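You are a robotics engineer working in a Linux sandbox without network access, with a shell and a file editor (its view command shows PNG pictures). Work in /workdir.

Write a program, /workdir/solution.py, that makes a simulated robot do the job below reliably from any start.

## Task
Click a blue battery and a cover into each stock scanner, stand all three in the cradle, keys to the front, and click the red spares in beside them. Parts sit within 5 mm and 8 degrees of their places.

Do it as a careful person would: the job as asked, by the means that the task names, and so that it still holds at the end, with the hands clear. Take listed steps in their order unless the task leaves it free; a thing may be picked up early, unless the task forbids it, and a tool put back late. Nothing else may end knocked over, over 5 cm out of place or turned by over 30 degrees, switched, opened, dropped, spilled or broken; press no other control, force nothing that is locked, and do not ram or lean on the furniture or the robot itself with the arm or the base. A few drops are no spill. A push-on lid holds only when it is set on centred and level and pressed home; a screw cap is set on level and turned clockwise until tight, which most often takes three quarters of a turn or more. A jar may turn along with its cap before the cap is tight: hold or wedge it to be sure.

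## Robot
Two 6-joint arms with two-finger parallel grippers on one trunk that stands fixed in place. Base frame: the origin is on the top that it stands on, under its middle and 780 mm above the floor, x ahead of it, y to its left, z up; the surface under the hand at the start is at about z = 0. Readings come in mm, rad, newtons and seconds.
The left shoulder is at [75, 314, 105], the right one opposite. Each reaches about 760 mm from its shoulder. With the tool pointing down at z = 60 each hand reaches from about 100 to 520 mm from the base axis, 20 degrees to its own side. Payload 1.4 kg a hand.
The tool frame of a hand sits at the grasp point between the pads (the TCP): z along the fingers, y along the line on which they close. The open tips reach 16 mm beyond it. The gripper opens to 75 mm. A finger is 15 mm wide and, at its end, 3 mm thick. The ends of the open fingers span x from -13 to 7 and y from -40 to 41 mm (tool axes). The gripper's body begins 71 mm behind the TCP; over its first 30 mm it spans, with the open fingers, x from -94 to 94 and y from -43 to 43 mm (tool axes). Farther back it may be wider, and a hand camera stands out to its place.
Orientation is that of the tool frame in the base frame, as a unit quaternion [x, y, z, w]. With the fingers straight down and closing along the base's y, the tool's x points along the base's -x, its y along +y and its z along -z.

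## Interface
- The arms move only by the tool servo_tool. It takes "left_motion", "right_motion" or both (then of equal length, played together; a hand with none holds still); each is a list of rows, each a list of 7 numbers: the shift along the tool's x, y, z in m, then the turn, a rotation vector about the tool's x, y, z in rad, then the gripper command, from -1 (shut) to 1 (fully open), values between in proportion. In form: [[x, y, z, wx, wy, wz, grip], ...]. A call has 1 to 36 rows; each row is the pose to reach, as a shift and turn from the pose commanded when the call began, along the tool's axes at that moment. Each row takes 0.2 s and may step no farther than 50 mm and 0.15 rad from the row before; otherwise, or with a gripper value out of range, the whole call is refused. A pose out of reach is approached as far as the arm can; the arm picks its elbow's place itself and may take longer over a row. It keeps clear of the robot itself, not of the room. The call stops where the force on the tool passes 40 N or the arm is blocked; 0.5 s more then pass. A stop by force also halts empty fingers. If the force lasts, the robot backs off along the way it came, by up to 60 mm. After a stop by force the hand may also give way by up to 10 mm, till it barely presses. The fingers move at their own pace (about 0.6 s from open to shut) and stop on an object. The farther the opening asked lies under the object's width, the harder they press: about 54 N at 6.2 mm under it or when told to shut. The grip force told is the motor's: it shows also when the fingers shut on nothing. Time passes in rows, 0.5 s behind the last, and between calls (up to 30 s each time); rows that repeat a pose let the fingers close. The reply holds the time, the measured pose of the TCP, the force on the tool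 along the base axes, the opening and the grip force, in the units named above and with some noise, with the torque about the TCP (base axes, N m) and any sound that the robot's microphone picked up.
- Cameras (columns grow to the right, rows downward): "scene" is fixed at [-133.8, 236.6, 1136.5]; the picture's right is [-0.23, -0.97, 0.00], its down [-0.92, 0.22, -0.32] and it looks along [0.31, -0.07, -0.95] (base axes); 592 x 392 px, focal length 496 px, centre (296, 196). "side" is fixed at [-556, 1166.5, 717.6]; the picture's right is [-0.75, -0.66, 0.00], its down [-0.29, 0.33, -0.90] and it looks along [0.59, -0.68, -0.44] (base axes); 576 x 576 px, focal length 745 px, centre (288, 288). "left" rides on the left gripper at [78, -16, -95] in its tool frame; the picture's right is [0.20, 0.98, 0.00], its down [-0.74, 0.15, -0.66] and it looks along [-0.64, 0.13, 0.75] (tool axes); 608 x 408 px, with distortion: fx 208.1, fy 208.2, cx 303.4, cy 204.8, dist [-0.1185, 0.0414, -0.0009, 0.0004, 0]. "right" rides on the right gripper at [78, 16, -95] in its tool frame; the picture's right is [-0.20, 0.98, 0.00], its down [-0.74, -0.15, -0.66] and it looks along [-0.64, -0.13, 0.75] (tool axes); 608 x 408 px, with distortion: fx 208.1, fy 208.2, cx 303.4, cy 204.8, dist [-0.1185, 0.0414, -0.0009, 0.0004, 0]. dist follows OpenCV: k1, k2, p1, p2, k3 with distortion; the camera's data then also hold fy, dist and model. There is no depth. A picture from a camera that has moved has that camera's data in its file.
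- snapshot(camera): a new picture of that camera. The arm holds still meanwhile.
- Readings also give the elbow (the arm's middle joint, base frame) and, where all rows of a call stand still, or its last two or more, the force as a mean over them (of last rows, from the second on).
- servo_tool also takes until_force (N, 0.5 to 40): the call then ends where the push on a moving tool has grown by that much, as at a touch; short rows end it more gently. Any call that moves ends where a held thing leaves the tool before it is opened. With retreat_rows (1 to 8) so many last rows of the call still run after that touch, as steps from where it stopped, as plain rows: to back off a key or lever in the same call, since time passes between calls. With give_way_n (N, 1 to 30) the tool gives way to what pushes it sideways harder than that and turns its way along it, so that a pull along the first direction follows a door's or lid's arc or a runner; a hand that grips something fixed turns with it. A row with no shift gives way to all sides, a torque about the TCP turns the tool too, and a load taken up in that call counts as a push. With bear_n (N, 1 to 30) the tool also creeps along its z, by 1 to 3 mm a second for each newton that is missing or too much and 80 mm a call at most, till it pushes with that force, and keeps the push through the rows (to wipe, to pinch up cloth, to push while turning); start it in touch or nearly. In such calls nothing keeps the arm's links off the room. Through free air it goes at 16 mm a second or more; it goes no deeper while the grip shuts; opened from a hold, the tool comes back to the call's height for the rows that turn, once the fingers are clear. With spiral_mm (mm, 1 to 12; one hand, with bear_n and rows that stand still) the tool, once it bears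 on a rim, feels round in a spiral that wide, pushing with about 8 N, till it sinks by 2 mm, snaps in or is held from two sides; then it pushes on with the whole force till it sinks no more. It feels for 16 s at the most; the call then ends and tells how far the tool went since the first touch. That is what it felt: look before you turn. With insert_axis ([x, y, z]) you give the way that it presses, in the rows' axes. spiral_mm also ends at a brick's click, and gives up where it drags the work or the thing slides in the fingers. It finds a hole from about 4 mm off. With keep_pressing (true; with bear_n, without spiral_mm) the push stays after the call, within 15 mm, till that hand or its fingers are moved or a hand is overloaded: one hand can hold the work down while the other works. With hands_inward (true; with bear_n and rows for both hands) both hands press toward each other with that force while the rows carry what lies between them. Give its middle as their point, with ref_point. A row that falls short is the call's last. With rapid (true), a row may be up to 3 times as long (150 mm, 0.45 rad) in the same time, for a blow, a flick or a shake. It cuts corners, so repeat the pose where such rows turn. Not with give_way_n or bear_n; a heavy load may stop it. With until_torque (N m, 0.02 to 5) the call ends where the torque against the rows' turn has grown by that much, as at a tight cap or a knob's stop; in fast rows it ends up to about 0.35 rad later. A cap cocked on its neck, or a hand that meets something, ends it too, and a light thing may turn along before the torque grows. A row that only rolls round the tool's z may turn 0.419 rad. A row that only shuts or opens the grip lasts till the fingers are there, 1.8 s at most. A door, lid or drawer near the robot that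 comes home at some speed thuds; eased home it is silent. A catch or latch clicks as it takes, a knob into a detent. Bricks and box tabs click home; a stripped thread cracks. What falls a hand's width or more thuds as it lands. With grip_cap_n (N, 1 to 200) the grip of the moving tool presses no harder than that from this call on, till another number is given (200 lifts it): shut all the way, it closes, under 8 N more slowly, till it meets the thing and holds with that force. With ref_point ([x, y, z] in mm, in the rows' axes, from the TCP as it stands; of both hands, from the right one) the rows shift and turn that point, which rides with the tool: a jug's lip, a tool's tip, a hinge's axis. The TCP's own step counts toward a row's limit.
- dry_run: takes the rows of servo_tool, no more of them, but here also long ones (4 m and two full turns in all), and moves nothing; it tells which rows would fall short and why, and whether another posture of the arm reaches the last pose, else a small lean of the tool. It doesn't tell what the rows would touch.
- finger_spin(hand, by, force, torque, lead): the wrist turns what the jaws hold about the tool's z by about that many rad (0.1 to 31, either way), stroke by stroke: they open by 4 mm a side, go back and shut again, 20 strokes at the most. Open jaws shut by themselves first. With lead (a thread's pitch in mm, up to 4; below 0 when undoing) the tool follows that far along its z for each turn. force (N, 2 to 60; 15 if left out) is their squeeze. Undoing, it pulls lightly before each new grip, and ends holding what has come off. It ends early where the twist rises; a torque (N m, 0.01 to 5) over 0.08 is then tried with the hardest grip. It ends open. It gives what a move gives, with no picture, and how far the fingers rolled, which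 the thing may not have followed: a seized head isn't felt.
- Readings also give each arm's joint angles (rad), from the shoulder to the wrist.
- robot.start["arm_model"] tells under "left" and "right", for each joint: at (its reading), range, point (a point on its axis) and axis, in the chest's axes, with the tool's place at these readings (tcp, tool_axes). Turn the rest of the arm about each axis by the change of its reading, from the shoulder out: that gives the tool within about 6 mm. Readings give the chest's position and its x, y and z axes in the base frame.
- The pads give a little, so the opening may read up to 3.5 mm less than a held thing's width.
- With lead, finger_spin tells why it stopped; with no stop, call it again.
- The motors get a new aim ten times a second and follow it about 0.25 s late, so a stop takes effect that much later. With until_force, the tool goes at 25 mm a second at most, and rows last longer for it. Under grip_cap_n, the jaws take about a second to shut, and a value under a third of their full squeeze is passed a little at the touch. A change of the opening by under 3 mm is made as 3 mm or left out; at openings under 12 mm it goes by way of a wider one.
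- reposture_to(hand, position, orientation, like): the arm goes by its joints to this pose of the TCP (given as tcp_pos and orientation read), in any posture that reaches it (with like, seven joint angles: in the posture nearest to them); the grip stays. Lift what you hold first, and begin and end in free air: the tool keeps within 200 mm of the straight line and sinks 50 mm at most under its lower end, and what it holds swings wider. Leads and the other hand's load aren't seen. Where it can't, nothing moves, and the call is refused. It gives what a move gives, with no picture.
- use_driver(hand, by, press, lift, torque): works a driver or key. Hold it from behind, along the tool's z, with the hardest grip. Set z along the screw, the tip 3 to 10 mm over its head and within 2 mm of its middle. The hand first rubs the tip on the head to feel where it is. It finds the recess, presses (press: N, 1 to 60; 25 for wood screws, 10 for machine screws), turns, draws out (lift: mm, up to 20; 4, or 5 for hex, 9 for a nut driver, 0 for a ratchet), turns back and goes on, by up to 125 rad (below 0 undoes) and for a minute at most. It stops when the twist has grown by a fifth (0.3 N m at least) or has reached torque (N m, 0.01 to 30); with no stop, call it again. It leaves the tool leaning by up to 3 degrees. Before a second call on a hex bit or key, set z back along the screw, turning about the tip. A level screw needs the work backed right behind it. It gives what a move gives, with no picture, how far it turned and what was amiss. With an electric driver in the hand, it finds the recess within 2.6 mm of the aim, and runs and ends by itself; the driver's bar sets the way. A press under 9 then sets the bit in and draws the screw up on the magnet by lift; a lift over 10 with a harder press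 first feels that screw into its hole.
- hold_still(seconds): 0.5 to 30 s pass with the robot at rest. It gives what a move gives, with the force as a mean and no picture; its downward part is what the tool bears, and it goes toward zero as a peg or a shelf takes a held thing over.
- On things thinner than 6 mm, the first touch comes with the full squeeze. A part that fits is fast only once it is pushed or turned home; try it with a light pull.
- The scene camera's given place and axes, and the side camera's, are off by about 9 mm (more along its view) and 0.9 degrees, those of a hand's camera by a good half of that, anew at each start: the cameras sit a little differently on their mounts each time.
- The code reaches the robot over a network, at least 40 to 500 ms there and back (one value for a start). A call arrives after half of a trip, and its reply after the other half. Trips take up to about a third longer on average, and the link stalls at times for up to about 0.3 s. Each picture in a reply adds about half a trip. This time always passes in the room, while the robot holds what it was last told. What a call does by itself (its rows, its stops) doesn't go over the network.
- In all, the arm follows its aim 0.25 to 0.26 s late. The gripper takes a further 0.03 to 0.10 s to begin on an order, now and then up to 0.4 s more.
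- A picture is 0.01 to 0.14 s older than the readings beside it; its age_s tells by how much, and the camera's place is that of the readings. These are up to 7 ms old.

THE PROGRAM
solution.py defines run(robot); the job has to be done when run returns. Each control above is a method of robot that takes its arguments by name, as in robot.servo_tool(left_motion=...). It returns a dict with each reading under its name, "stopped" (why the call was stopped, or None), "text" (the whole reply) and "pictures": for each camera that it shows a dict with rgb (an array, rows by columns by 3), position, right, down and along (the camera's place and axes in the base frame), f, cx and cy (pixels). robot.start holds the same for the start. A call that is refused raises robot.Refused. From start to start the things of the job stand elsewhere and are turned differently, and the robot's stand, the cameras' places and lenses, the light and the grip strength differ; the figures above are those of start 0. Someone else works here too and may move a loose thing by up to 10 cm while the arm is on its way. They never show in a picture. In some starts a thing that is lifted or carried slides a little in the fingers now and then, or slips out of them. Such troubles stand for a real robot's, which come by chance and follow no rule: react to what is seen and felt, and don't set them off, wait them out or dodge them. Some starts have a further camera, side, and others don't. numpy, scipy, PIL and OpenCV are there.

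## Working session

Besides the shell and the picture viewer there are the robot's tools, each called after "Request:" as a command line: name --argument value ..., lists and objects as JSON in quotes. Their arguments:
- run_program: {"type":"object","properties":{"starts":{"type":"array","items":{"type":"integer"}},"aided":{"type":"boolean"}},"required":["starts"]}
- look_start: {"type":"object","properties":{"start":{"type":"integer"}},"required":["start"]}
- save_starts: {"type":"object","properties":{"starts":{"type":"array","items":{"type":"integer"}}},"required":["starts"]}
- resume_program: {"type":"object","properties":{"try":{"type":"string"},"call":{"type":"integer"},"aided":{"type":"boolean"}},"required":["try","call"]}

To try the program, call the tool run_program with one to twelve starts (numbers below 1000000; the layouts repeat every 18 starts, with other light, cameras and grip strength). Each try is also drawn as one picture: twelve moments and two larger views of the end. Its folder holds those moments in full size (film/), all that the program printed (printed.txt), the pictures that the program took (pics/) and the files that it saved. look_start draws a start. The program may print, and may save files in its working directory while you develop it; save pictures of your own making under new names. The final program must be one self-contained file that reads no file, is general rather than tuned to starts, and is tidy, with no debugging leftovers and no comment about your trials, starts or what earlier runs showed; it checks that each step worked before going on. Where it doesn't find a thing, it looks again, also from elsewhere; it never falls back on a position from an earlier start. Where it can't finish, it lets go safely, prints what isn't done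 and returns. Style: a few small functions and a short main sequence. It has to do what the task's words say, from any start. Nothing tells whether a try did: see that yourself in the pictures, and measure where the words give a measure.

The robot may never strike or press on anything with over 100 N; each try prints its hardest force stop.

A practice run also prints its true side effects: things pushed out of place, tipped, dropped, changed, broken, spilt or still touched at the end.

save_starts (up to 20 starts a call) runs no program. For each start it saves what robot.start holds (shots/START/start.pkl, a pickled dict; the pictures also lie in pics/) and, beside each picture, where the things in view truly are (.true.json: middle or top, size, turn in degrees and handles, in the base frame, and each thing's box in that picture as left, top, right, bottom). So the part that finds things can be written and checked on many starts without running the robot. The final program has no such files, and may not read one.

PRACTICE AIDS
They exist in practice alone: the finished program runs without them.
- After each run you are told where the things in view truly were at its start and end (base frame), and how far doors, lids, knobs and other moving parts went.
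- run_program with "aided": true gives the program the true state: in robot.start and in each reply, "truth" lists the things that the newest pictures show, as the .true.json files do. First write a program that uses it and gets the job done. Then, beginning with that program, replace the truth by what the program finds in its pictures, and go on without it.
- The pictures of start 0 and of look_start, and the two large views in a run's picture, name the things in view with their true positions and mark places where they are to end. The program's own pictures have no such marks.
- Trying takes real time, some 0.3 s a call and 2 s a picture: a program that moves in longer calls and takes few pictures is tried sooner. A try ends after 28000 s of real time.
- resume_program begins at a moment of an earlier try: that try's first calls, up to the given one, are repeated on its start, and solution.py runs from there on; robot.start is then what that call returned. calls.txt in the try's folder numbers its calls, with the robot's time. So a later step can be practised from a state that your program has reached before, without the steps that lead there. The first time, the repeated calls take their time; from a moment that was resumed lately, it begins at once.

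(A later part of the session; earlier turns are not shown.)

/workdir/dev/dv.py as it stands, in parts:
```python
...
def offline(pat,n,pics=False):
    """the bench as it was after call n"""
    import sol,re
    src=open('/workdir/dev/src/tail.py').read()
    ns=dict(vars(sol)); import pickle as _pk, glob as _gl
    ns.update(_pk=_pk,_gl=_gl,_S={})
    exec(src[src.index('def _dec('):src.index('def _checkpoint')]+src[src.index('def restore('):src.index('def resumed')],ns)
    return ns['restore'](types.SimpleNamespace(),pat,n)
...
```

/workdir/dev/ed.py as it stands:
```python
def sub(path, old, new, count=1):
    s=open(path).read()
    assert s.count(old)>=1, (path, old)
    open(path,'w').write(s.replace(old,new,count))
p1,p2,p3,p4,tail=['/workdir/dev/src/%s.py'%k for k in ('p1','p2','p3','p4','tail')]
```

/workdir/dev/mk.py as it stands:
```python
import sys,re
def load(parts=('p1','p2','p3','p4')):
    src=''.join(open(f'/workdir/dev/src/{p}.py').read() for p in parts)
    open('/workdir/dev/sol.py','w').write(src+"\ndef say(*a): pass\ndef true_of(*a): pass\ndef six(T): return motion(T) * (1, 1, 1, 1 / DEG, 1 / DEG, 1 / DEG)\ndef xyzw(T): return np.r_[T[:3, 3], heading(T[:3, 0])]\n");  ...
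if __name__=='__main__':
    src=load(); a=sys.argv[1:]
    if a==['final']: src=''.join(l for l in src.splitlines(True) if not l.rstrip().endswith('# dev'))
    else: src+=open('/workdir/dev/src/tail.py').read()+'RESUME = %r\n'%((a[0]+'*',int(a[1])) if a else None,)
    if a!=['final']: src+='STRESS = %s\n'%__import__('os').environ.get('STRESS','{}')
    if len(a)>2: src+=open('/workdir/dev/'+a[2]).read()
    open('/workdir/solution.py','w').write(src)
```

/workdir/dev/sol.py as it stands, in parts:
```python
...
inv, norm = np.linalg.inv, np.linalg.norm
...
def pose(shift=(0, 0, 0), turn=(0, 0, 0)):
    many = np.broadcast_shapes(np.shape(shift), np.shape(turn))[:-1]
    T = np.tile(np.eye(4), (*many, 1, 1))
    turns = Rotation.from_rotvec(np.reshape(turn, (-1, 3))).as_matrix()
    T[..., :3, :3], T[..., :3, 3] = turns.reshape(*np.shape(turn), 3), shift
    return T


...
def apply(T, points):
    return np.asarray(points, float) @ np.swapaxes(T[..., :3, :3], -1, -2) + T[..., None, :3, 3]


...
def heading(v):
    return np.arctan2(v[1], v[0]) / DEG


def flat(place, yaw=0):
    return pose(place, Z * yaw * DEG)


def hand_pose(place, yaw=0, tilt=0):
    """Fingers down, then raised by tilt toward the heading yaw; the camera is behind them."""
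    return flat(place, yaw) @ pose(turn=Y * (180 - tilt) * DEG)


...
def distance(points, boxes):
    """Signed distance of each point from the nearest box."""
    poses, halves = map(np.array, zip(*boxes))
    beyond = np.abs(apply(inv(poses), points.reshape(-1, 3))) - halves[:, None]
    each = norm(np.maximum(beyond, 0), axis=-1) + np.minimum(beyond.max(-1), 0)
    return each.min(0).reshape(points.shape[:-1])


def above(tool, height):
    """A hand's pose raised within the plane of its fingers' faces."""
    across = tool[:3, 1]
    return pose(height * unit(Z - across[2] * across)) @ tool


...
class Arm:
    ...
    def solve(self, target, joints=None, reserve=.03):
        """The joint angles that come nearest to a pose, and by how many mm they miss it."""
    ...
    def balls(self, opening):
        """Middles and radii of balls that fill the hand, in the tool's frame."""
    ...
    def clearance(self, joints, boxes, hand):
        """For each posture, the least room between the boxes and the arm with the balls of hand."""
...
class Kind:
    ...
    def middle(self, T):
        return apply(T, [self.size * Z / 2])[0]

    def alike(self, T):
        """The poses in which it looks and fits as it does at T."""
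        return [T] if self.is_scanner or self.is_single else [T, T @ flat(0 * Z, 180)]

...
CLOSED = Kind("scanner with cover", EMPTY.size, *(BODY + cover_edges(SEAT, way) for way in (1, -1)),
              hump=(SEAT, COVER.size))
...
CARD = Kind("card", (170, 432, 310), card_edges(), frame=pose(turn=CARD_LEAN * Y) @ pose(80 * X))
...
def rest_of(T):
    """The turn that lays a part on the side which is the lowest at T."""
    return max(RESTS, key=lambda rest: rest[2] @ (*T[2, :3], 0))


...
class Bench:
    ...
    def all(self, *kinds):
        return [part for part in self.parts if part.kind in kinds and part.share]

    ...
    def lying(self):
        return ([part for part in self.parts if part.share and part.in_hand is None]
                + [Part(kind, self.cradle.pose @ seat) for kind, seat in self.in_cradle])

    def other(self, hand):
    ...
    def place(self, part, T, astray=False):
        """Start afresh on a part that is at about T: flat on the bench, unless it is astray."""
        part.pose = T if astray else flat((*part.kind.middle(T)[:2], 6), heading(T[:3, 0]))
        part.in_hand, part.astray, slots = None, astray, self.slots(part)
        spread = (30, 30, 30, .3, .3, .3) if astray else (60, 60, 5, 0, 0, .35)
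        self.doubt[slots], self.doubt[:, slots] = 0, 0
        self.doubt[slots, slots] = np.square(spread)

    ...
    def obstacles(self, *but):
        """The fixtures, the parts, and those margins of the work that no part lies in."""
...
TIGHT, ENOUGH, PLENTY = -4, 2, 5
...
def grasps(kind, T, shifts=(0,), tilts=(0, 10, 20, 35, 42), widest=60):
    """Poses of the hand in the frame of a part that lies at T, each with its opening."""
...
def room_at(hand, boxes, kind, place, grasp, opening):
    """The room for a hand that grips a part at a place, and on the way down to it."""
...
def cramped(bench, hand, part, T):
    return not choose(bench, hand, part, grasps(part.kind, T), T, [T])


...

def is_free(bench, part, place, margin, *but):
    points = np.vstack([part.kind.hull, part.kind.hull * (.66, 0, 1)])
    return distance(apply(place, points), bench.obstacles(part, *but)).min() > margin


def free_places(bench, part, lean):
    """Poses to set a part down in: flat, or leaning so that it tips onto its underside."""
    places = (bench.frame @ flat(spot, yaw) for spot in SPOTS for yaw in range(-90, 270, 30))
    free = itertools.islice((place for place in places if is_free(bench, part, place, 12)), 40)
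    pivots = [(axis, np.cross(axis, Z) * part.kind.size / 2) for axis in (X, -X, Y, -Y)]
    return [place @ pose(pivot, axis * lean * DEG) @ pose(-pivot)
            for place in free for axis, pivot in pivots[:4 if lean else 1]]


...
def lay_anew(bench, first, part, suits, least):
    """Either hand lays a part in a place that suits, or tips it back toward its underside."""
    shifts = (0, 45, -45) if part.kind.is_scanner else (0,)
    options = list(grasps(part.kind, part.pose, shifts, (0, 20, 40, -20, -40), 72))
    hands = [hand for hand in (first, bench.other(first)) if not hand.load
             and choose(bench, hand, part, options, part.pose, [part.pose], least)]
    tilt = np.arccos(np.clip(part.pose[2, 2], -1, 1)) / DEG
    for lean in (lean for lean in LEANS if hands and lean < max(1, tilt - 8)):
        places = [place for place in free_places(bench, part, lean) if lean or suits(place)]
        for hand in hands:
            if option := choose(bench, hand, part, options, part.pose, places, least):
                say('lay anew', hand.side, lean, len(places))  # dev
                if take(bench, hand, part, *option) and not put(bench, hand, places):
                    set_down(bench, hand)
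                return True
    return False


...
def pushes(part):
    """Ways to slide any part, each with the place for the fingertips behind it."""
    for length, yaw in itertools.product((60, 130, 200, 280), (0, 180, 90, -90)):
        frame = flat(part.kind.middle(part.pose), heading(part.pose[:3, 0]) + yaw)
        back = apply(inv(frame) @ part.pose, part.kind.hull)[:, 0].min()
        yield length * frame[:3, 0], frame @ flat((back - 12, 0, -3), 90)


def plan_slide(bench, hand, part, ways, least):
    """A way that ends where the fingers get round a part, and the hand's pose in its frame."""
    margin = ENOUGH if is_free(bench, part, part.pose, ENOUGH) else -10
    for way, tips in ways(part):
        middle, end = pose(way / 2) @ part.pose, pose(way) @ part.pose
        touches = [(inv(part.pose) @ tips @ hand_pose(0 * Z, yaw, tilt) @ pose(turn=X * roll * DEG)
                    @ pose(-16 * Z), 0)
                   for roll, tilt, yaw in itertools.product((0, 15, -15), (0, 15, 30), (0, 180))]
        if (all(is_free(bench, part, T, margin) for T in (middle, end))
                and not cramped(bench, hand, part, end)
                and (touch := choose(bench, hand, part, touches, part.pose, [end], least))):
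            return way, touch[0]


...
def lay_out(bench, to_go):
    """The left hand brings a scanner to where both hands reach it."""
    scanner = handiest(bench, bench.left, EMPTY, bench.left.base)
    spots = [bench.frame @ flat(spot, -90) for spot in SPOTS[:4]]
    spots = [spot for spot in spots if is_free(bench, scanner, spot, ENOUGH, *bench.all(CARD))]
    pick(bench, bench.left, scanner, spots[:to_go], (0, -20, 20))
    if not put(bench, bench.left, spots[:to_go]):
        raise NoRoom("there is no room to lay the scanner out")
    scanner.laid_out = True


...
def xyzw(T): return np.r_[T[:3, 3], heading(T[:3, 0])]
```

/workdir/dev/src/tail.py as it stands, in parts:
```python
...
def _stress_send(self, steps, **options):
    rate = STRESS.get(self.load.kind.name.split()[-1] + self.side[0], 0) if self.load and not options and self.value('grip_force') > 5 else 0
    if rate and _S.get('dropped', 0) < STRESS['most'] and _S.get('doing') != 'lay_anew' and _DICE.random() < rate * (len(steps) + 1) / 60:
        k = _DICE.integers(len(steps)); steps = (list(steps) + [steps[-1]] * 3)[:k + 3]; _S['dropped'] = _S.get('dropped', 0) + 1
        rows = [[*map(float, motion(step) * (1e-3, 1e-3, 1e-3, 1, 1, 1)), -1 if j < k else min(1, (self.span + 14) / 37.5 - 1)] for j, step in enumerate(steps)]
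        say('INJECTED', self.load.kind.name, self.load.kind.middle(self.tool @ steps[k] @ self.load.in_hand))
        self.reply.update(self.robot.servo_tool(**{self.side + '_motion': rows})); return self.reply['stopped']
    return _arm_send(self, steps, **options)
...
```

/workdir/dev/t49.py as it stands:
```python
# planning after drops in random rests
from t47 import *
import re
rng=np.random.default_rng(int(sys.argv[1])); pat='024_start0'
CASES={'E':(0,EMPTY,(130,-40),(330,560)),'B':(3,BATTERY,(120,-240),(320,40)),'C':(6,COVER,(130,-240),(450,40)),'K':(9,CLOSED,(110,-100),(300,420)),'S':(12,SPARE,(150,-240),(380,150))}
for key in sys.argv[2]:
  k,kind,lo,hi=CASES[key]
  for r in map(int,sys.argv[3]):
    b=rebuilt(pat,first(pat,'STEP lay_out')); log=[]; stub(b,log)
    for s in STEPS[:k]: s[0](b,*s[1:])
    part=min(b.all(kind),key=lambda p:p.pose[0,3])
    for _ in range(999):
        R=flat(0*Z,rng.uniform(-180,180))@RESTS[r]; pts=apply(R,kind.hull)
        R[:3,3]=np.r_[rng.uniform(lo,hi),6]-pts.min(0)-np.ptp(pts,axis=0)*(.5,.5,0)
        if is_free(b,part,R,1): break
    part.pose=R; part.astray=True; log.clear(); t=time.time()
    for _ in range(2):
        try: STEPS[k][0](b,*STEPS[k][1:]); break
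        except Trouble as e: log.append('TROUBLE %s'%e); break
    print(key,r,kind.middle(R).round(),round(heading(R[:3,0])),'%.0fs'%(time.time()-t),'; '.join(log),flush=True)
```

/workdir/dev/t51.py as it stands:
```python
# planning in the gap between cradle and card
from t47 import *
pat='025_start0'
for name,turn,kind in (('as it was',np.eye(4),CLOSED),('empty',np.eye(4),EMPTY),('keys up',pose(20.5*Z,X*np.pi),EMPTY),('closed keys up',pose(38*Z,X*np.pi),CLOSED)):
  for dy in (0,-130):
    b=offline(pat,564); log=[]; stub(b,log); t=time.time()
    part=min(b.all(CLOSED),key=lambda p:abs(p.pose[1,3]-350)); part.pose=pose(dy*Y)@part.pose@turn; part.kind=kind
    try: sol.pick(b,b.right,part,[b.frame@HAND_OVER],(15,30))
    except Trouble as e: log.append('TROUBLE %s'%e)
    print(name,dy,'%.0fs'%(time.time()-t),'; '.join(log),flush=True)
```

```bash
cd /workdir/dev; export PYTHONPATH=.:$PYTHONPATH; cat >> dv.py <<'E'
def why(b,hand,target,opening,*but):
    j,miss=hand.solve(target,reserve=.09); bx=b.obstacles(*but); balls=hand.balls(opening)
    c=[hand.clearance(j,[x],balls) for x in bx]; k=int(np.argmin(c))
    d=distance(apply(target,balls[:,:3]),[bx[k]])-balls[:,3]
    return 'miss %.1f'%miss,j.round(1).tolist(),'room %.1f'%c[k],bx[k][0][:3,3].round().tolist(),'ball',int(d.argmin()),round(d.min())
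E
cat > /tmp/a.py <<'E'
from t47 import *
b=offline('025_start0',564)
for p in b.parts:
    if p.share: print(p.kind.name,xyzw(p.pose),p.lost)
part=min(b.all(CLOSED),key=lambda p:abs(p.pose[1,3]-350))
for g,o in grasps(CLOSED,part.pose,(0,),(0,20,40,-20,-40),72):
    if o==75: print(why(b,b.left,part.pose@g,o,part))
print([ (round(distance(apply(part.pose,part.kind.hull),[x]).min())) for x in b.obstacles(part)])
for way,tips in pushes(part):
    end=pose(way)@part.pose
    if abs(way[1])>100: print(way,is_free(b,part,end,-10),cramped(b,b.left,part,end),tips[:3,3])
    if way[1]>250:
        for yaw in (0,180):
            for tilt in (0,15,30,45): print('  ',yaw,tilt,why(b,b.left,tips@hand_pose(0*Z,yaw,tilt)@pose(-16*Z),0,part))
E
timeout 550 python3 /tmp/a.py
```

```text
scanner with cover [250.5  408.04   6.   -21.98] True
scanner with cover [135.29  -5.78   0.2  -90.61] False
scanner with cover [311.95 353.07  10.06 -90.84] False
cradle [250.42 273.06   8.    -0.23] False
card [329.39 266.11   5.2    1.25] False
red spare [ 388.9  -161.34    8.79    4.41] False
red spare [ 310.48 -240.4     5.81  177.36] False
('miss 14.4', [-0.2, 0.6, 1.5, 1.4, 1.7, -0.2], 'room -109.3', [476.0, 269.0, 99.0], 'ball', 27, -85)
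('miss 147.8', [-0.6, 0.2, 1.9, 1.3, 1.6, 2.0], 'room -22.4', [476.0, 269.0, 99.0], 'ball', 14, -89)
('miss 0.0', [-0.2, 0.4, 1.7, 1.2, 1.6, -0.2], 'room -57.3', [476.0, 269.0, 99.0], 'ball', 27, -50)
('miss 175.0', [-0.5, 0.4, 1.8, 1.4, 1.8, 2.0], 'room -46.4', [476.0, 269.0, 99.0], 'ball', 30, -85)
('miss 0.0', [-0.2, 0.1, 2.1, 0.8, 1.5, -0.2], 'room -16.4', [476.0, 269.0, 99.0], 'ball', 26, -16)
('miss 207.2', [-0.5, 0.5, 1.8, 1.4, 1.9, 2.0], 'room -57.0', [476.0, 269.0, 99.0], 'ball', 15, -103)
('miss 66.9', [-0.1, 0.7, 1.6, 1.4, 1.7, -0.1], 'room -127.0', [476.0, 269.0, 99.0], 'ball', 15, -120)
('miss 122.5', [-0.7, 0.0, 2.2, 1.1, 1.4, 2.0], 'room -8.7', [251.0, 333.0, 30.0], 'ball', 21, 35)
('miss 118.3', [-0.1, 0.8, 1.6, 1.4, 1.8, -0.1], 'room -133.5', [476.0, 269.0, 99.0], 'ball', 31, -106)
('miss 99.8', [-0.8, -0.2, 2.4, 0.9, 1.2, 2.0], 'room -10.2', [251.0, 333.0, 30.0], 'ball', 23, 24)
[341, 193, 516, 197, 233, 618, 268, 580, -3, 11, 244, 270, -1, 18, -18, 424, 501]
[  -1.91 -129.99    0.  ] False True [318.23 440.08  16.01]
[  1.91 129.99   0.  ] False True [315.67 265.97  16.01]
[  -2.94 -199.98    0.  ] False True [318.23 440.08  16.01]
[  2.94 199.98   0.  ] True True [315.67 265.97  16.01]
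[  -4.12 -279.97    0.  ] True True [318.23 440.08  16.01]
[  4.12 279.97   0.  ] True False [315.67 265.97  16.01]
   0 0 ('miss 119.9', [0.8, -0.2, 2.4, 0.9, 1.9, -2.0], 'room -9.6', [250.0, 273.0, 16.0], 'ball', 1, 2)
   0 15 ('miss 140.0', [0.7, 0.0, 2.2, 1.1, 1.7, -2.0], 'room -8.7', [250.0, 273.0, 16.0], 'ball', 1, 4)
   0 30 ('miss 160.4', [0.6, 0.2, 2.0, 1.3, 1.6, -2.0], 'room -17.3', [476.0, 269.0, 99.0], 'ball', 14, -89)
   0 45 ('miss 180.1', [0.5, 0.4, 1.8, 1.4, 1.5, -2.0], 'room -47.7', [476.0, 269.0, 99.0], 'ball', 30, -87)
   180 0 ('miss 0.0', [0.1, 0.2, 2.0, 1.0, 1.6, 0.1], 'room -24.1', [476.0, 269.0, 99.0], 'ball', 26, -24)
   180 15 ('miss 0.0', [0.1, -0.1, 2.3, 0.7, 1.6, 0.1], 'room 4.6', [476.0, 269.0, 99.0], 'ball', 26, 5)
   180 30 ('miss 0.0', [0.2, -0.3, 2.5, 0.4, 1.6, 0.1], 'room 4.3', [250.0, 273.0, 16.0], 'ball', 2, 4)
   180 45 ('miss 0.0', [0.2, -0.6, 2.8, 0.2, 1.7, 0.1], 'room -0.1', [250.0, 273.0, 16.0], 'ball', 2, 0)
```

View /workdir/runs/025_start0/film/11_988s.png

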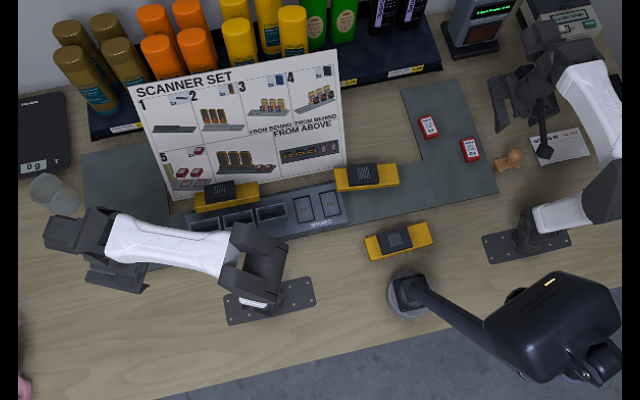

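```bash
cd /workdir/dev; export PYTHONPATH=.:$PYTHONPATH; cat > /tmp/e.py <<'E'
from ed import *
sub(p4,"(0, 20, 40, -20, -40), 72)","(0, 20, 40, -20, -40, 55), 72)")
sub(p3,'''        return ([part for part in self.parts if part.share and part.in_hand is None]
''','''        return ([part for part in self.parts
                 if part.share and part.in_hand is None and not part.vain_searches]
''')
E
python3 /tmp/e.py; timeout 550 python3 t51.py
```

```text
as it was 0 1s TROUBLE the scanner with cover cannot be picked up
as it was -130 0s TROUBLE the scanner with cover cannot be picked up
empty 0 1s TROUBLE the empty scanner cannot be picked up
empty -130 0s TROUBLE the empty scanner cannot be picked up
keys up 0 1s TROUBLE the empty scanner cannot be picked up
keys up -130 1s TROUBLE the empty scanner cannot be picked up
closed keys up 0 0s TROUBLE the scanner with cover cannot be picked up
closed keys up -130 0s TROUBLE the scanner with cover cannot be picked up
```

```bash
cd /workdir/dev; export PYTHONPATH=.:$PYTHONPATH; cat > /tmp/a.py <<'E'
from t47 import *
b=offline('025_start0',564)
part=min(b.all(CLOSED),key=lambda p:abs(p.pose[1,3]-350))
print([p.vain_searches for p in b.parts])
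for g,o in grasps(CLOSED,part.pose,(0,),(55,),72):
    if o==75: print(why(b,b.left,part.pose@g,o,part), why(b,b.left,above(part.pose@g,45),o,part))
for way,tips in pushes(part):
    end=pose(way)@part.pose
    if way[1]>250:
        print([round(distance(apply(pose(way/2)@part.pose,part.kind.hull),[x]).min()) for x in b.obstacles(part)])
        for yaw in (180,):
            for tilt in (15,30,45): 
                T=tips@hand_pose(0*Z,yaw,tilt)@pose(-16*Z)
                print('  ',yaw,tilt,why(b,b.left,T,0,part),why(b,b.left,pose(way)@T,0,part), room_at(b.left,b.obstacles(part),CLOSED,part.pose,inv(part.pose)@T,0))
E
timeout 550 python3 /tmp/a.py
```

```text
[1, 0, 0, 0, 0, 0, 0, 0, 0, 0, 0, 0, 0]
('miss 0.0', [-0.3, -0.2, 2.3, 0.6, 1.4, -0.3], 'room -9.1', [476.0, 269.0, 99.0], 'ball', 17, -9) ('miss 0.0', [-0.3, -0.2, 2.2, 0.8, 1.4, -0.3], 'room 13.4', [476.0, 269.0, 99.0], 'ball', 17, 13)
('miss 232.8', [-0.4, 0.5, 1.8, 1.4, 2.1, 2.0], 'room -59.8', [476.0, 269.0, 99.0], 'ball', 15, -103) ('miss 241.2', [-0.4, 0.4, 1.8, 1.4, 2.1, 2.0], 'room -38.8', [476.0, 269.0, 99.0], 'ball', 15, -120)
[446, 196, 648, 195, 231, 749, 128, 720, 372, 399, -1, 20, -18, 563, 641]
   180 15 ('miss 0.0', [0.1, -0.1, 2.3, 0.7, 1.6, 0.1], 'room 4.6', [476.0, 269.0, 99.0], 'ball', 26, 5) ('miss 0.0', [-0.8, 0.3, 1.8, 0.8, 1.4, -0.8], 'room 21.8', [476.0, 269.0, 99.0], 'ball', 11, 22) 4.591622255107154
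   180 30 ('miss 0.0', [0.2, -0.3, 2.5, 0.4, 1.6, 0.1], 'room 4.3', [250.0, 273.0, 16.0], 'ball', 2, 4) ('miss 0.0', [-0.9, 0.2, 2.0, 0.6, 1.2, -0.8], 'room 46.4', [476.0, 269.0, 99.0], 'ball', 11, 46) 4.346379723696382
   180 45 ('miss 0.0', [0.2, -0.6, 2.8, 0.2, 1.7, 0.1], 'room -0.1', [250.0, 273.0, 16.0], 'ball', 2, 0) ('miss 0.0', [-1.0, 0.1, 2.3, 0.3, 0.9, -0.8], 'room 60.0', [476.0, 269.0, 99.0], 'ball', 1, 60) -0.1350260369867593
```

```bash
cd /workdir/dev; export PYTHONPATH=.:$PYTHONPATH; cat > /tmp/e.py <<'E'
from ed import *
sub(p4,'''def is_free(bench, part, place, margin, *but):
    points = np.vstack([part.kind.hull, part.kind.hull * (.66, 0, 1)])
    return distance(apply(place, points), bench.obstacles(part, *but)).min() > margin
''','''def space(bench, part, place, *but):
    """How far a part would be from all else if it lay at a place."""
    points = np.vstack([part.kind.hull, part.kind.hull * (.66, 0, 1)])
    return distance(apply(place, points), bench.obstacles(part, *but)).min()
''')
sub(p4,"if is_free(bench, part, place, 12))","if space(bench, part, place) > 12)")
sub(p4,"margin = ENOUGH if is_free(bench, part, part.pose, ENOUGH) else -10","margin = min(ENOUGH, space(bench, part, part.pose) - 6)")
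sub(p4,"all(is_free(bench, part, T, margin) for T in (middle, end))","all(space(bench, part, T) > margin for T in (middle, end))")
sub(p4,"if is_free(bench, scanner, spot, ENOUGH, *bench.all(CARD))]","if space(bench, scanner, spot, *bench.all(CARD)) > ENOUGH]")
sub('t49.py',"is_free(b,part,R,1)","space(b,part,R)>1")
E
python3 /tmp/e.py; timeout 550 python3 t51.py
```

```text
as it was 0 5s l pushes [  4. 280.   0.]; lsr [316, 633] x-45 y180 t40 r5; put[286, -9, 7, 120] up[0.0, 0.0, 1.0]; rsr [286, -9] x15 y180 t0 r5
as it was -130 1s TROUBLE the scanner with cover cannot be picked up
empty 0 4s l pushes [  4. 280.   0.]; ler [316, 633] x-45 y180 t40 r5; put[286, -9, 7, 120] up[0.0, 0.0, 1.0]; rer [286, -9] x15 y180 t0 r5
empty -130 1s TROUBLE the empty scanner cannot be picked up
keys up 0 9s l pushes [  4. 280.   0.]; ler [326, 632] x0 y-180 t140 r4; put[157, -177, 81, 30] up[1.0, 0.0, 0.2]; rer [149, -182] x0 y0 t0 r5; put[286, -9, 7, -59] up[0.0, 0.0, 1.0]; rer [286, -9] x15 y180 t0 r5
keys up -130 1s TROUBLE the empty scanner cannot be picked up
closed keys up 0 10s l pushes [  4. 280.   0.]; lsr [334, 632] x-45 y180 t125 r5; put[157, -177, 81, 30] up[1.0, 0.0, 0.2]; rsr [165, -173] x61 y0 t70 r5; put[275, 9, 60, -59] up[0.7, 0.0, 0.7]; rsr [272, 15] x15 y180 t0 r5
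closed keys up -130 1s TROUBLE the scanner with cover cannot be picked up
```

```bash
cd /workdir/dev; export PYTHONPATH=.:$PYTHONPATH; cat > /tmp/e.py <<'E'
from ed import *
sub(p4,"(60, 130, 200, 280)","(60, 130, 200, 270, 340)")
sub(p4,"and not cramped(bench, hand, part, end)\n","and not cramped(bench, hand, part, part.kind.settled(end))\n")
sub(p2,'''    def alike(self, T):''','''    def settled(self, T):
        """The pose that it sinks to on the bare bench."""
        rest = rest_of(T)
        turn = T[:2, :3] @ rest[:2, :3].T
        level = flat(0 * Z, heading((np.trace(turn), turn[1, 0] - turn[0, 1]))) @ rest
        ground = apply(level, self.hull)[:, 2].min()
        return pose((*(self.middle(T) - self.middle(level))[:2], 6 - ground)) @ level

    def alike(self, T):''')
E
python3 /tmp/e.py; timeout 550 python3 t51.py
```

```text
as it was 0 5s l pushes [  4. 270.   0.]; lsr [315, 623] x-45 y180 t40 r5; put[286, -9, 7, 120] up[0.0, 0.0, 1.0]; rsr [286, -9] x15 y180 t0 r5
as it was -130 4s l pushes [  -3. -200.    0.]; rsr [309, 23] x45 y180 t40 r5; put; rsr [208, -10] x15 y180 t0 r5
empty 0 5s l pushes [  4. 270.   0.]; ler [315, 623] x-45 y180 t40 r5; put[286, -9, 7, 120] up[0.0, 0.0, 1.0]; rer [286, -9] x15 y180 t0 r5
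empty -130 4s l pushes [  -3. -200.    0.]; rer [309, 23] x45 y180 t40 r5; put; rer [208, -10] x15 y180 t0 r5
keys up 0 10s l pushes [  4. 270.   0.]; ler [325, 622] x-45 y-180 t140 r4; put[142, -186, 82, -149] up[1.0, 0.0, -0.0]; rer [142, -186] x62 y0 t50 r5; put[275, 9, 60, -59] up[0.7, 0.0, 0.7]; rer [272, 15] x15 y180 t0 r5
keys up -130 4s l pushes [  -3. -200.    0.]; rer [319, 22] x45 y-180 t140 r4; put[266, 24, 74, -59] up[0.9, 0.0, 0.5]; rer [262, 32] x15 y180 t0 r5
closed keys up 0 10s l pushes [  4. 270.   0.]; lsr [334, 622] x-45 y180 t125 r5; put[157, -177, 81, 30] up[1.0, 0.0, 0.2]; rsr [165, -173] x61 y0 t70 r5; put[275, 9, 60, -59] up[0.7, 0.0, 0.7]; rsr [272, 15] x15 y180 t0 r5
closed keys up -130 5s l pushes [  -3. -200.    0.]; rsr [327, 22] x45 y-180 t140 r5; put[266, 24, 74, -59] up[0.9, 0.0, 0.5]; rsr [262, 32] x15 y180 t0 r5
```

```bash
cd /workdir/dev; export PYTHONPATH=.:$PYTHONPATH; cat > /tmp/e.py <<'E'
from ed import *
sub(tail,"STRESS.get(self.load.kind.name.split()[-1] + self.side[0], 0)","STRESS.get(self.side[0] + self.load.kind.name[:2], 0)")
sub(tail," and _S.get('doing') != 'lay_anew'","")
E
python3 /tmp/e.py; STRESS="dict(most=6,lem=.12,rbl=.15,rco=.2,rsc=.15,lsc=.3,rre=.25)" python3 mk.py; tail -2 ../solution.py; python3 -c "import solution"; rm -f dev.txt; cp -r src src_c7
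```

```text
RESUME = None
STRESS = dict(most=6,lem=.12,rbl=.15,rco=.2,rsc=.15,lsc=.3,rre=.25)
```

Request:
run_program --starts '[18,19,20,21,22,23,24,25,26,27,28,29]' --aided true

```text
start 18: the program ran to its end; ended at 1412 s after 682 calls; force stops 0; side effects: none; picture: runs/026_start18/film.png
truly, at the start (base frame, mm): stock scanner middle [425.0, 535.0, 21.0], turned -88.0 degrees; stock scanner middle [423.0, 635.0, 21.0], turned -93.0 degrees; stock scanner middle [204.0, 570.0, 21.0], turned -84.0 degrees; scanner battery middle [217.0, -160.0, 15.0], turned -87.0 degrees; scanner battery middle [219.0, -240.0, 15.0], turned -94.0 degrees; scanner battery middle [291.0, -174.0, 15.0], turned 49.0 degrees; spare battery middle [301.0, -240.0, 18.0], turned -92.0 degrees; spare battery middle [381.0, -160.0, 18.0], turned -85.0 degrees; battery cover middle [381.0, -245.0, 17.0], turned -90.0 degrees; battery cover middle [467.0, -162.0, 17.0], turned -90.0 degrees; battery cover middle [469.0, -245.0, 17.0], turned -90.0 degrees; rubber stamp middle [250.0, -320.0, 39.0], turned -90.0 degrees; price checker middle [612.0, -345.0, 104.0], turned -90.0 degrees; block of goods-in forms middle [265.0, -460.0, 5.0], turned -90.0 degrees; scanner cradle middle [243.0, 270.0, 30.0], turned -90.0 degrees; ticket printer switch middle [525.0, -524.0, 103.0], slid to 0.0 (shut 0.0, open 14.0)
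truly, at the end (base frame, mm): stock scanner middle [287.0, -7.0, 21.0], turned 179.0 degrees; stock scanner middle [124.0, -3.0, 13.0], turned -178.0 degrees; stock scanner middle [207.0, 0.0, 21.0], turned -180.0 degrees; scanner battery middle [287.0, 5.0, 35.0], turned 0.0 degrees; scanner battery middle [208.0, 13.0, 35.0], turned 0.0 degrees; scanner battery middle [124.0, 9.0, 27.0], turned -178.0 degrees; spare battery middle [301.0, -240.0, 18.0], turned -92.0 degrees; spare battery middle [381.0, -160.0, 18.0], turned -85.0 degrees; battery cover middle [287.0, 5.0, 37.0], turned -1.0 degrees; battery cover middle [167.0, 11.0, 24.0], turned 179.0 degrees; battery cover middle [207.0, 12.0, 38.0], turned 0.0 degrees; rubber stamp middle [250.0, -320.0, 39.0], turned -90.0 degrees; block of goods-in forms middle [265.0, -460.0, 5.0], turned -90.0 degrees; scanner cradle middle [243.0, 270.0, 30.0], turned -90.0 degrees; price checker middle [612.0, -345.0, 104.0], turned -90.0 degrees; ticket printer switch middle [525.0, -524.0, 103.0], slid to 0.0 (shut 0.0, open 14.0)
truly, parts that move: ticket printer switch slides from 0 (shut) to 14 (open) mm: 0 at the start, 0 to 0 on the way, 0 at the end; price checker switch slides from 0 (shut) to 14 (open) mm: 0 at the start, 0 to 0 on the way, 0 at the end; flip lid turns from 0 (shut) to 165 (open) degrees: -0 at the start, -0 to -0 on the way, -0 at the end; kitchen scale tare button slides from 0 (shut) to 2 (open) mm: -0 at the start, -0 to -0 on the way, -0 at the end; flip lid turns from 0 (shut) to 165 (open) degrees: 0 at the start, 0 to 0 on the way, 0 at the end; flip lid turns from 0 (shut) to 165 (open) degrees: 0 at the start, 0 to 0 on the way, 0 at the end; top drawer unit drawer slides from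 0 (shut) to 455 (open) mm: 0 at the start, 0 to 0 on the way, 0 at the end; flip lid turns from 0 (shut) to 165 (open) degrees: -0 at the start, -0 to -0 on the way, -0 at the end
lay_out: the empty scanner is not in the fingers
lay_out: the empty scanner is not in the fingers
lay_out: the empty scanner is not in the fingers
blue battery [ 227. -242.] on 0 True 14
blue battery [ 225. -162.] on 4 True 6
fit: the blue battery is not in the fingers
fit: the blue battery is not in the fingers
fit: the blue battery is not in the fingers
blue battery [137.   4.] on 1 True 14
fit: the cover is not in the fingers
cover [136.   4.] on 1 False 30
cover [136.   4.] on 0 False 30
cover [136.   4.] on 4 True 14
fit: the cover is not in the fingers
cover [389.  -7.] on 1 False 30
cover [389.  -7.] on 0 True 30
fit: the cover is not in the fingers
fit: the cover is not where it was
fit: the fingers do not get round the cover
fit: the cover cannot be picked up
fit: the cover cannot be picked up
fit: the cover cannot be picked up
fit: the cover cannot be picked up
fit: the cover cannot be picked up
fit: the cover cannot be picked up
Not done: fit, stand, stand, stand, add_spare, add_spare

start 19: the program ran to its end; ended at 1289 s after 762 calls; force stops 0; side effects: none; picture: runs/026_start19/film.png
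truly, at the start (base frame, mm): stock scanner middle [425.0, 485.0, 21.0], turned -88.0 degrees; stock scanner middle [423.0, 585.0, 21.0], turned -93.0 degrees; stock scanner middle [207.0, 516.0, 21.0], turned 53.0 degrees; scanner battery middle [217.0, -210.0, 15.0], turned -87.0 degrees; scanner battery middle [219.0, -290.0, 15.0], turned -94.0 degrees; scanner battery middle [281.0, -229.0, 15.0], turned 8.0 degrees; spare battery middle [301.0, -290.0, 18.0], turned -92.0 degrees; spare battery middle [381.0, -210.0, 18.0], turned -85.0 degrees; battery cover middle [381.0, -295.0, 17.0], turned -90.0 degrees; battery cover middle [467.0, -212.0, 17.0], turned -90.0 degrees; battery cover middle [469.0, -295.0, 17.0], turned -90.0 degrees; scanner cradle middle [243.0, 220.0, 30.0], turned -90.0 degrees; leaflet middle [430.0, 224.0, 133.0], turned -89.0 degrees; kit board middle [345.0, 150.0, 4.0], turned -90.0 degrees; rubber stamp middle [250.0, -370.0, 39.0], turned -90.0 degrees; price checker middle [612.0, -395.0, 104.0], turned -90.0 degrees
truly, at the end (base frame, mm): stock scanner middle [246.0, 280.0, 95.0], turned -90.0 degrees; stock scanner middle [250.0, 206.0, 95.0], turned -90.0 degrees; stock scanner middle [248.0, 356.0, 95.0], turned -90.0 degrees; scanner battery middle [265.0, 206.0, 106.0], turned 90.0 degrees; scanner battery middle [261.0, 280.0, 107.0], turned 90.0 degrees; scanner battery middle [263.0, 356.0, 107.0], turned 90.0 degrees; spare battery middle [243.0, 70.0, 30.0], turned 90.0 degrees; spare battery middle [243.0, 132.0, 30.0], turned -90.0 degrees; battery cover middle [263.0, 280.0, 107.0], turned 90.0 degrees; battery cover middle [267.0, 206.0, 106.0], turned 90.0 degrees; battery cover middle [265.0, 356.0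, 107.0], turned 90.0 degrees; rubber stamp middle [250.0, -370.0, 39.0], turned -90.0 degrees; block of goods-in forms middle [265.0, -510.0, 5.0], turned -90.0 degrees; lab beaker middle [395.0, 675.0, 48.0], turned -180.0 degrees; scanner cradle middle [243.0, 220.0, 30.0], turned -90.0 degrees; price checker middle [612.0, -395.0, 104.0], turned -90.0 degrees
truly, parts that move: price checker switch slides from 0 (shut) to 14 (open) mm: 0 at the start, 0 to 0 on the way, 0 at the end; flip lid turns from 0 (shut) to 165 (open) degrees: -0 at the start, -0 to -0 on the way, -0 at the end; flip lid turns from 0 (shut) to 165 (open) degrees: -0 at the start, -0 to -0 on the way, -0 at the end; kitchen scale tare button slides from 0 (shut) to 2 (open) mm: -0 at the start, -0 to -0 on the way, -0 at the end; flip lid turns from 0 (shut) to 165 (open) degrees: 0 at the start, 0 to 0 on the way, 0 at the end; flip lid turns from 0 (shut) to 165 (open) degrees: 0 at the start, 0 to 0 on the way, 0 at the end; flip lid turns from 0 (shut) to 165 (open) degrees: 0 at the start, 0 to 0 on the way, 0 at the end; top drawer unit drawer slides from 0 (shut) to 455 (open) mm: 0 at the start, 0 to 0 on the way, 0 at the end
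lay_out: the empty scanner is not in the fingers
blue battery [ 220. -291.] on 1 True 14
blue battery [ 218. -211.] on 2 True 14
blue battery [ 280. -229.] on 0 True 6
cover [ 383. -297.] on 0 False 30
cover [ 383. -297.] on 1 True 14
cover [ 472. -298.] on 2 False 30
cover [ 472. -298.] on 0 True 14
cover [ 468. -215.] on 2 True 6
stand: the scanner with cover is not in the fingers
stand: the scanner with cover is not in the fingers
red spare [ 304. -292.] on 3 True 14
add_spare: the red spare is not in the fingers
red spare [242. 132.] on 3 True 22
All done.

start 20: the program ran to its end; ended at 692 s after 355 calls; force stops 0; side effects: none; picture: runs/026_start20/film.png
truly, at the start (base frame, mm): stock scanner middle [425.0, 535.0, 21.0], turned -88.0 degrees; stock scanner middle [400.0, 636.0, 21.0], turned -89.0 degrees; stock scanner middle [252.0, 602.0, 21.0], turned -4.0 degrees; scanner battery middle [229.0, -144.0, 15.0], turned 19.0 degrees; scanner battery middle [219.0, -240.0, 15.0], turned -94.0 degrees; scanner battery middle [299.0, -160.0, 15.0], turned -88.0 degrees; spare battery middle [301.0, -240.0, 18.0], turned -92.0 degrees; spare battery middle [381.0, -160.0, 18.0], turned -85.0 degrees; battery cover middle [381.0, -245.0, 17.0], turned -90.0 degrees; battery cover middle [486.0, -162.0, 17.0], turned 119.0 degrees; battery cover middle [469.0, -245.0, 17.0], turned -90.0 degrees; rubber stamp middle [250.0, -320.0, 39.0], turned -90.0 degrees; price checker middle [612.0, -345.0, 104.0], turned -90.0 degrees; block of goods-in forms middle [265.0, -460.0, 5.0], turned -90.0 degrees; scanner cradle middle [243.0, 270.0, 30.0], turned -90.0 degrees; ticket printer switch middle [525.0, -524.0, 103.0], slid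 to 0.0 (shut 0.0, open 14.0)
truly, at the end (base frame, mm): stock scanner middle [283.0, -10.0, 21.0], turned -180.0 degrees; stock scanner middle [127.0, -11.0, 13.0], turned 180.0 degrees; stock scanner middle [207.0, -6.0, 21.0], turned 180.0 degrees; scanner battery middle [127.0, 1.0, 27.0], turned -180.0 degrees; scanner battery middle [283.0, 2.0, 35.0], turned 0.0 degrees; scanner battery middle [207.0, 6.0, 35.0], turned 0.0 degrees; spare battery middle [301.0, -240.0, 18.0], turned -92.0 degrees; spare battery middle [381.0, -160.0, 18.0], turned -85.0 degrees; battery cover middle [380.0, -44.0, 9.0], turned -75.0 degrees; battery cover middle [486.0, -162.0, 17.0], turned 119.0 degrees; battery cover middle [469.0, -245.0, 17.0], turned -90.0 degrees; rubber stamp middle [250.0, -320.0, 39.0], turned -90.0 degrees; block of goods-in forms middle [265.0, -460.0, 5.0], turned -90.0 degrees; scanner cradle middle [243.0, 270.0, 30.0], turned -90.0 degrees; price checker switch middle [610.0, -338.0, 210.0], slid to 0.0 (shut 0.0, open 14.0); price checker middle [612.0, -345.0, 104.0], turned -90.0 degrees
truly, parts that move: ticket printer switch slides from 0 (shut) to 14 (open) mm: 0 at the start, 0 to 0 on the way, 0 at the end; price checker switch slides from 0 (shut) to 14 (open) mm: 0 at the start, 0 to 0 on the way, 0 at the end; flip lid turns from 0 (shut) to 165 (open) degrees: -0 at the start, -0 to -0 on the way, 0 at the end; flip lid turns from 0 (shut) to 165 (open) degrees: -0 at the start, -0 to -0 on the way, -0 at the end; flip lid turns from 0 (shut) to 165 (open) degrees: -0 at the start, -0 to -0 on the way, -0 at the end; kitchen scale tare button slides from 0 (shut) to 2 (open) mm: -0 at the start, -0 to -0 on the way, -0 at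 the end; flip lid turns from 0 (shut) to 165 (open) degrees: 0 at the start, 0 to 0 on the way, 0 at the end; flip lid turns from 0 (shut) to 165 (open) degrees: 0 at the start, 0 to 0 on the way, 0 at the end
blue battery [ 218. -241.] on 4 True 22
blue battery [ 227. -146.] on 1 True 14
blue battery [ 296. -162.] on 0 True 6
fit: the cover is not in the fingers
fit: the cover cannot be picked up
fit: the cover cannot be picked up
fit: the cover cannot be picked up
fit: the cover cannot be picked up
fit: the cover cannot be picked up
fit: the cover cannot be picked up
fit: the cover cannot be picked up
fit: the cover cannot be picked up
Not done: fit, fit, fit, stand, stand, stand, add_spare, add_spare

start 21: the program ran to its end; ended at 887 s after 373 calls; force stops 0; side effects: none; picture: runs/026_start21/film.png
truly, at the start (base frame, mm): stock scanner middle [425.0, 535.0, 21.0], turned -88.0 degrees; stock scanner middle [423.0, 635.0, 21.0], turned -93.0 degrees; stock scanner middle [263.0, 585.0, 21.0], turned -89.0 degrees; scanner battery middle [217.0, -160.0, 15.0], turned -87.0 degrees; scanner battery middle [219.0, -240.0, 15.0], turned -94.0 degrees; scanner battery middle [299.0, -160.0, 15.0], turned -88.0 degrees; spare battery middle [301.0, -240.0, 18.0], turned -92.0 degrees; spare battery middle [381.0, -160.0, 18.0], turned -85.0 degrees; battery cover middle [381.0, -245.0, 17.0], turned -90.0 degrees; battery cover middle [467.0, -162.0, 17.0], turned -90.0 degrees; battery cover middle [469.0, -245.0, 17.0], turned -90.0 degrees; rubber stamp middle [250.0, -320.0, 39.0], turned -90.0 degrees; price checker middle [612.0, -345.0, 104.0], turned -90.0 degrees; scanner cradle middle [243.0, 270.0, 30.0], turned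 -90.0 degrees; block of goods-in forms middle [265.0, -460.0, 5.0], turned -90.0 degrees; ticket printer switch middle [525.0, -524.0, 103.0], slid to 0.0 (shut 0.0, open 14.0)
truly, at the end (base frame, mm): stock scanner middle [290.0, -10.0, 21.0], turned -180.0 degrees; stock scanner middle [131.0, -10.0, 13.0], turned -178.0 degrees; stock scanner middle [212.0, -7.0, 21.0], turned -179.0 degrees; scanner battery middle [290.0, 2.0, 35.0], turned 0.0 degrees; scanner battery middle [130.0, 2.0, 27.0], turned 2.0 degrees; scanner battery middle [212.0, 5.0, 35.0], turned 1.0 degrees; spare battery middle [301.0, -240.0, 18.0], turned -92.0 degrees; spare battery middle [381.0, -160.0, 18.0], turned -85.0 degrees; battery cover middle [290.0, 2.0, 37.0], turned 0.0 degrees; battery cover middle [467.0, -162.0, 17.0], turned -90.0 degrees; battery cover middle [249.0, -151.0, 43.0], turned -88.0 degrees; rubber stamp middle [250.0, -320.0, 39.0], turned -90.0 degrees; block of goods-in forms middle [265.0, -460.0, 5.0], turned -90.0 degrees; scanner cradle middle [243.0, 270.0, 30.0], turned -90.0 degrees; price checker switch middle [610.0, -338.0, 210.0], slid to 0.0 (shut 0.0, open 14.0); price checker middle [612.0, -345.0, 104.0], turned -90.0 degrees
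truly, parts that move: ticket printer switch slides from 0 (shut) to 14 (open) mm: 0 at the start, 0 to 0 on the way, 0 at the end; price checker switch slides from 0 (shut) to 14 (open) mm: 0 at the start, 0 to 0 on the way, 0 at the end; flip lid turns from 0 (shut) to 165 (open) degrees: -0 at the start, -0 to -0 on the way, -0 at the end; kitchen scale tare button slides from 0 (shut) to 2 (open) mm: -0 at the start, -0 to -0 on the way, -0 at the end; flip lid turns from 0 (shut) to 165 (open) degrees: 0 at the start, 0 to 0 on the way, 0 at the end; flip lid turns from 0 (shut) to 165 (open) degrees: 0 at the start, 0 to 0 on the way, 0 at the end; flip lid turns from 0 (shut) to 165 (open) degrees: 0 at the start, 0 to 0 on the way, 0 at the end; top drawer unit drawer slides from 0 (shut) to 455 (open) mm: 0 at the start, 0 to 0 on the way, 0 at the end
blue battery [ 218. -242.] on 1 True 22
blue battery [ 215. -161.] on 2 True 22
blue battery [ 297. -161.] on 0 True 14
cover [ 378. -245.] on 1 False 30
cover [ 378. -245.] on 0 False 30
cover [ 378. -244.] on 2 True 22
fit: the cover is not in the fingers
fit: the cover cannot be picked up
fit: the cover cannot be picked up
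fit: the cover cannot be picked up
fit: the cover cannot be picked up
fit: the cover cannot be picked up
fit: the cover cannot be picked up
fit: the cover cannot be picked up
fit: the cover cannot be picked up
Not done: fit, fit, stand, stand, stand, add_spare, add_spare

start 22: the program ran to its end; ended at 1547 s after 771 calls; force stops 0; side effects: none; picture: runs/026_start22/film.png
truly, at the start (base frame, mm): stock scanner middle [425.0, 535.0, 21.0], turned -88.0 degrees; stock scanner middle [423.0, 635.0, 21.0], turned -93.0 degrees; stock scanner middle [208.0, 576.0, 21.0], turned -149.0 degrees; scanner battery middle [228.0, -149.0, 15.0], turned 92.0 degrees; scanner battery middle [206.0, -241.0, 15.0], turned -31.0 degrees; scanner battery middle [299.0, -160.0, 15.0], turned -88.0 degrees; spare battery middle [301.0, -240.0, 18.0], turned -92.0 degrees; spare battery middle [381.0, -160.0, 18.0], turned -85.0 degrees; battery cover middle [389.0, -243.0, 17.0], turned 11.0 degrees; battery cover middle [482.0, -151.0, 17.0], turned 27.0 degrees; battery cover middle [469.0, -245.0, 17.0], turned -90.0 degrees; rubber stamp middle [250.0, -320.0, 39.0], turned -90.0 degrees; price checker middle [612.0, -345.0, 104.0], turned -90.0 degrees; scanner cradle middle [243.0, 270.0, 30.0], turned -90.0 degrees; block of goods-in forms middle [265.0, -460.0, 5.0], turned -90.0 degrees; ticket printer switch middle [525.0, -524.0, 103.0], slid to 0.0 (shut 0.0, open 14.0)
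truly, at the end (base frame, mm): stock scanner middle [246.0, 330.0, 95.0], turned -90.0 degrees; stock scanner middle [249.0, 256.0, 95.0], turned -90.0 degrees; stock scanner middle [246.0, 406.0, 95.0], turned -90.0 degrees; scanner battery middle [265.0, 256.0, 106.0], turned -90.0 degrees; scanner battery middle [260.0, 406.0, 107.0], turned 90.0 degrees; scanner battery middle [261.0, 330.0, 107.0], turned 90.0 degrees; spare battery middle [243.0, 120.0, 30.0], turned 90.0 degrees; spare battery middle [243.0, 182.0, 30.0], turned -90.0 degrees; battery cover middle [263.0, 330.0, 107.0], turned -90.0 degrees; battery cover middle [267.0, 256.0, 106.0], turned 90.0 degrees; battery cover middle [262.0, 406.0, 107.0], turned 90.0 degrees; rubber stamp middle [250.0, -320.0, 39.0], turned -90.0 degrees; block of goods-in forms middle [265.0, -460.0, 5.0], turned -90.0 degrees; scanner cradle middle [243.0, 270.0, 30.0], turned -90.0 degrees; lab beaker middle [395.0, 725.0, 48.0], turned -180.0 degrees; price checker switch middle [610.0, -338.0, 210.0], slid to 0.0 (shut 0.0, open 14.0)
truly, parts that move: ticket printer switch slides from 0 (shut) to 14 (open) mm: 0 at the start, 0 to 0 on the way, 0 at the end; price checker switch slides from 0 (shut) to 14 (open) mm: 0 at the start, 0 to 0 on the way, 0 at the end; flip lid turns from 0 (shut) to 165 (open) degrees: -0 at the start, -0 to -0 on the way, 0 at the end; kitchen scale tare button slides from 0 (shut) to 2 (open) mm: -0 at the start, -0 to -0 on the way, -0 at the end; flip lid turns from 0 (shut) to 165 (open) degrees: 0 at the start, 0 to 0 on the way, 0 at the end; flip lid turns from 0 (shut) to 165 (open) degrees: 0 at the start, 0 to 0 on the way, 0 at the end; top drawer unit drawer slides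 from 0 (shut) to 455 (open) mm: 0 at the start, 0 to 0 on the way, 0 at the end
lay_out: the empty scanner is not in the fingers
lay_out: the empty scanner is not in the fingers
blue battery [ 214. -241.] on 0 True 22
blue battery [ 234. -149.] on 2 False 30
blue battery [ 233. -148.] on 1 True 30
blue battery [ 304. -157.] on 2 True 14
cover [ 395. -237.] on 1 False 30
cover [ 395. -237.] on 2 True 22
cover [ 476. -237.] on 0 True 22
cover [ 485. -141.] on 1 True 14
stand: the scanner with cover is not in the fingers
red spare [ 309. -236.] on 3 True 14
red spare [ 387. -152.] on 3 True 22
All done.

start 23: the program ran to its end; ended at 1476 s after 797 calls; force stops 1, the hardest at 49 N; side effects: none; picture: runs/026_start23/film.png
truly, at the start (base frame, mm): stock scanner middle [425.0, 535.0, 21.0], turned -88.0 degrees; stock scanner middle [423.0, 635.0, 21.0], turned -93.0 degrees; stock scanner middle [203.0, 600.0, 21.0], turned -48.0 degrees; scanner battery middle [217.0, -160.0, 15.0], turned -87.0 degrees; scanner battery middle [229.0, -236.0, 15.0], turned -150.0 degrees; scanner battery middle [303.0, -170.0, 15.0], turned 87.0 degrees; spare battery middle [301.0, -240.0, 18.0], turned -92.0 degrees; spare battery middle [381.0, -160.0, 18.0], turned -85.0 degrees; battery cover middle [381.0, -245.0, 17.0], turned -90.0 degrees; battery cover middle [467.0, -162.0, 17.0], turned -90.0 degrees; battery cover middle [469.0, -245.0, 17.0], turned -90.0 degrees; rubber stamp middle [250.0, -320.0, 39.0], turned -90.0 degrees; price checker middle [612.0, -345.0, 104.0], turned -90.0 degrees; block of goods-in forms middle [265.0, -460.0, 5.0], turned -90.0 degrees; scanner cradle middle [243.0, 270.0, 30.0], turned -90.0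 degrees; ticket printer switch middle [525.0, -524.0, 103.0], slid to 0.0 (shut 0.0, open 14.0)
truly, at the end (base frame, mm): stock scanner middle [249.0, 330.0, 95.0], turned -90.0 degrees; stock scanner middle [250.0, 256.0, 95.0], turned -90.0 degrees; stock scanner middle [250.0, 405.0, 95.0], turned -90.0 degrees; scanner battery middle [266.0, 256.0, 106.0], turned 90.0 degrees; scanner battery middle [264.0, 330.0, 106.0], turned -90.0 degrees; scanner battery middle [266.0, 405.0, 106.0], turned -90.0 degrees; spare battery middle [243.0, 120.0, 30.0], turned 89.0 degrees; spare battery middle [243.0, 182.0, 30.0], turned -90.0 degrees; battery cover middle [266.0, 330.0, 106.0], turned 90.0 degrees; battery cover middle [268.0, 256.0, 106.0], turned 90.0 degrees; battery cover middle [267.0, 405.0, 106.0], turned 90.0 degrees; rubber stamp middle [250.0, -320.0, 39.0], turned -90.0 degrees; block of goods-in forms middle [265.0, -460.0, 5.0], turned -90.0 degrees; scanner cradle middle [243.0, 270.0, 30.0], turned -90.0 degrees; price checker switch middle [610.0, -338.0, 210.0], slid to 0.0 (shut 0.0, open 14.0); price checker middle [612.0, -345.0, 104.0], turned -90.0 degrees
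truly, parts that move: ticket printer switch slides from 0 (shut) to 14 (open) mm: 0 at the start, 0 to 0 on the way, 0 at the end; price checker switch slides from 0 (shut) to 14 (open) mm: 0 at the start, 0 to 0 on the way, 0 at the end; flip lid turns from 0 (shut) to 165 (open) degrees: -0 at the start, -0 to -0 on the way, 0 at the end; flip lid turns from 0 (shut) to 165 (open) degrees: -0 at the start, -0 to -0 on the way, -0 at the end; flip lid turns from 0 (shut) to 165 (open) degrees: -0 at the start, -0 to -0 on the way, -0 at the end; kitchen scale tare button slides from 0 (shut) to 2 (open) mm: -0 at the start, -0 to -0 on the way, -0 at the end; flip lid turns from 0 (shut) to 165 (open) degrees: 0 at the start, 0 to 0 on the way, 0 at the end; flip lid turns from 0 (shut) to 165 (open) degrees: 0 at the start, 0 to 0 on the way, 0 at the end
fit: the blue battery is not in the fingers
fit: the blue battery is not where it was
blue battery [134.   5.] on 1 True 6
blue battery [ 220. -163.] on 0 False 30
blue battery [ 220. -163.] on 2 True 6
fit: the blue battery is not in the fingers
fit: the blue battery is not where it was
blue battery [212.   1.] on 0 True 6
fit: the cover is not in the fingers
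fit: the right arm does not get where it should go
cover [287.   7.] on 1 True 14
cover [ 473. -251.] on 0 True 14
cover [ 470. -168.] on 2 True 14
stand: the scanner with cover is not in the fingers
stand: the left arm was stopped: stopped in row 27 (left hand): the force on the tool passed its limit at 49 N (the readings are from after the stop); the commanded pose is now the measured one
red spare [ 305. -245.] on 3 True 22
add_spare: the red spare is not in the fingers
red spare [246. 178.] on 3 True 22
All done.

start 24: the program ran to its end; ended at 955 s after 510 calls; force stops 0; side effects: b bronze tipped; b bronze tipped; b orange tipped; b orange tipped; b bronze was pushed out of place; b orange was pushed out of place; picture: runs/026_start24/film.png
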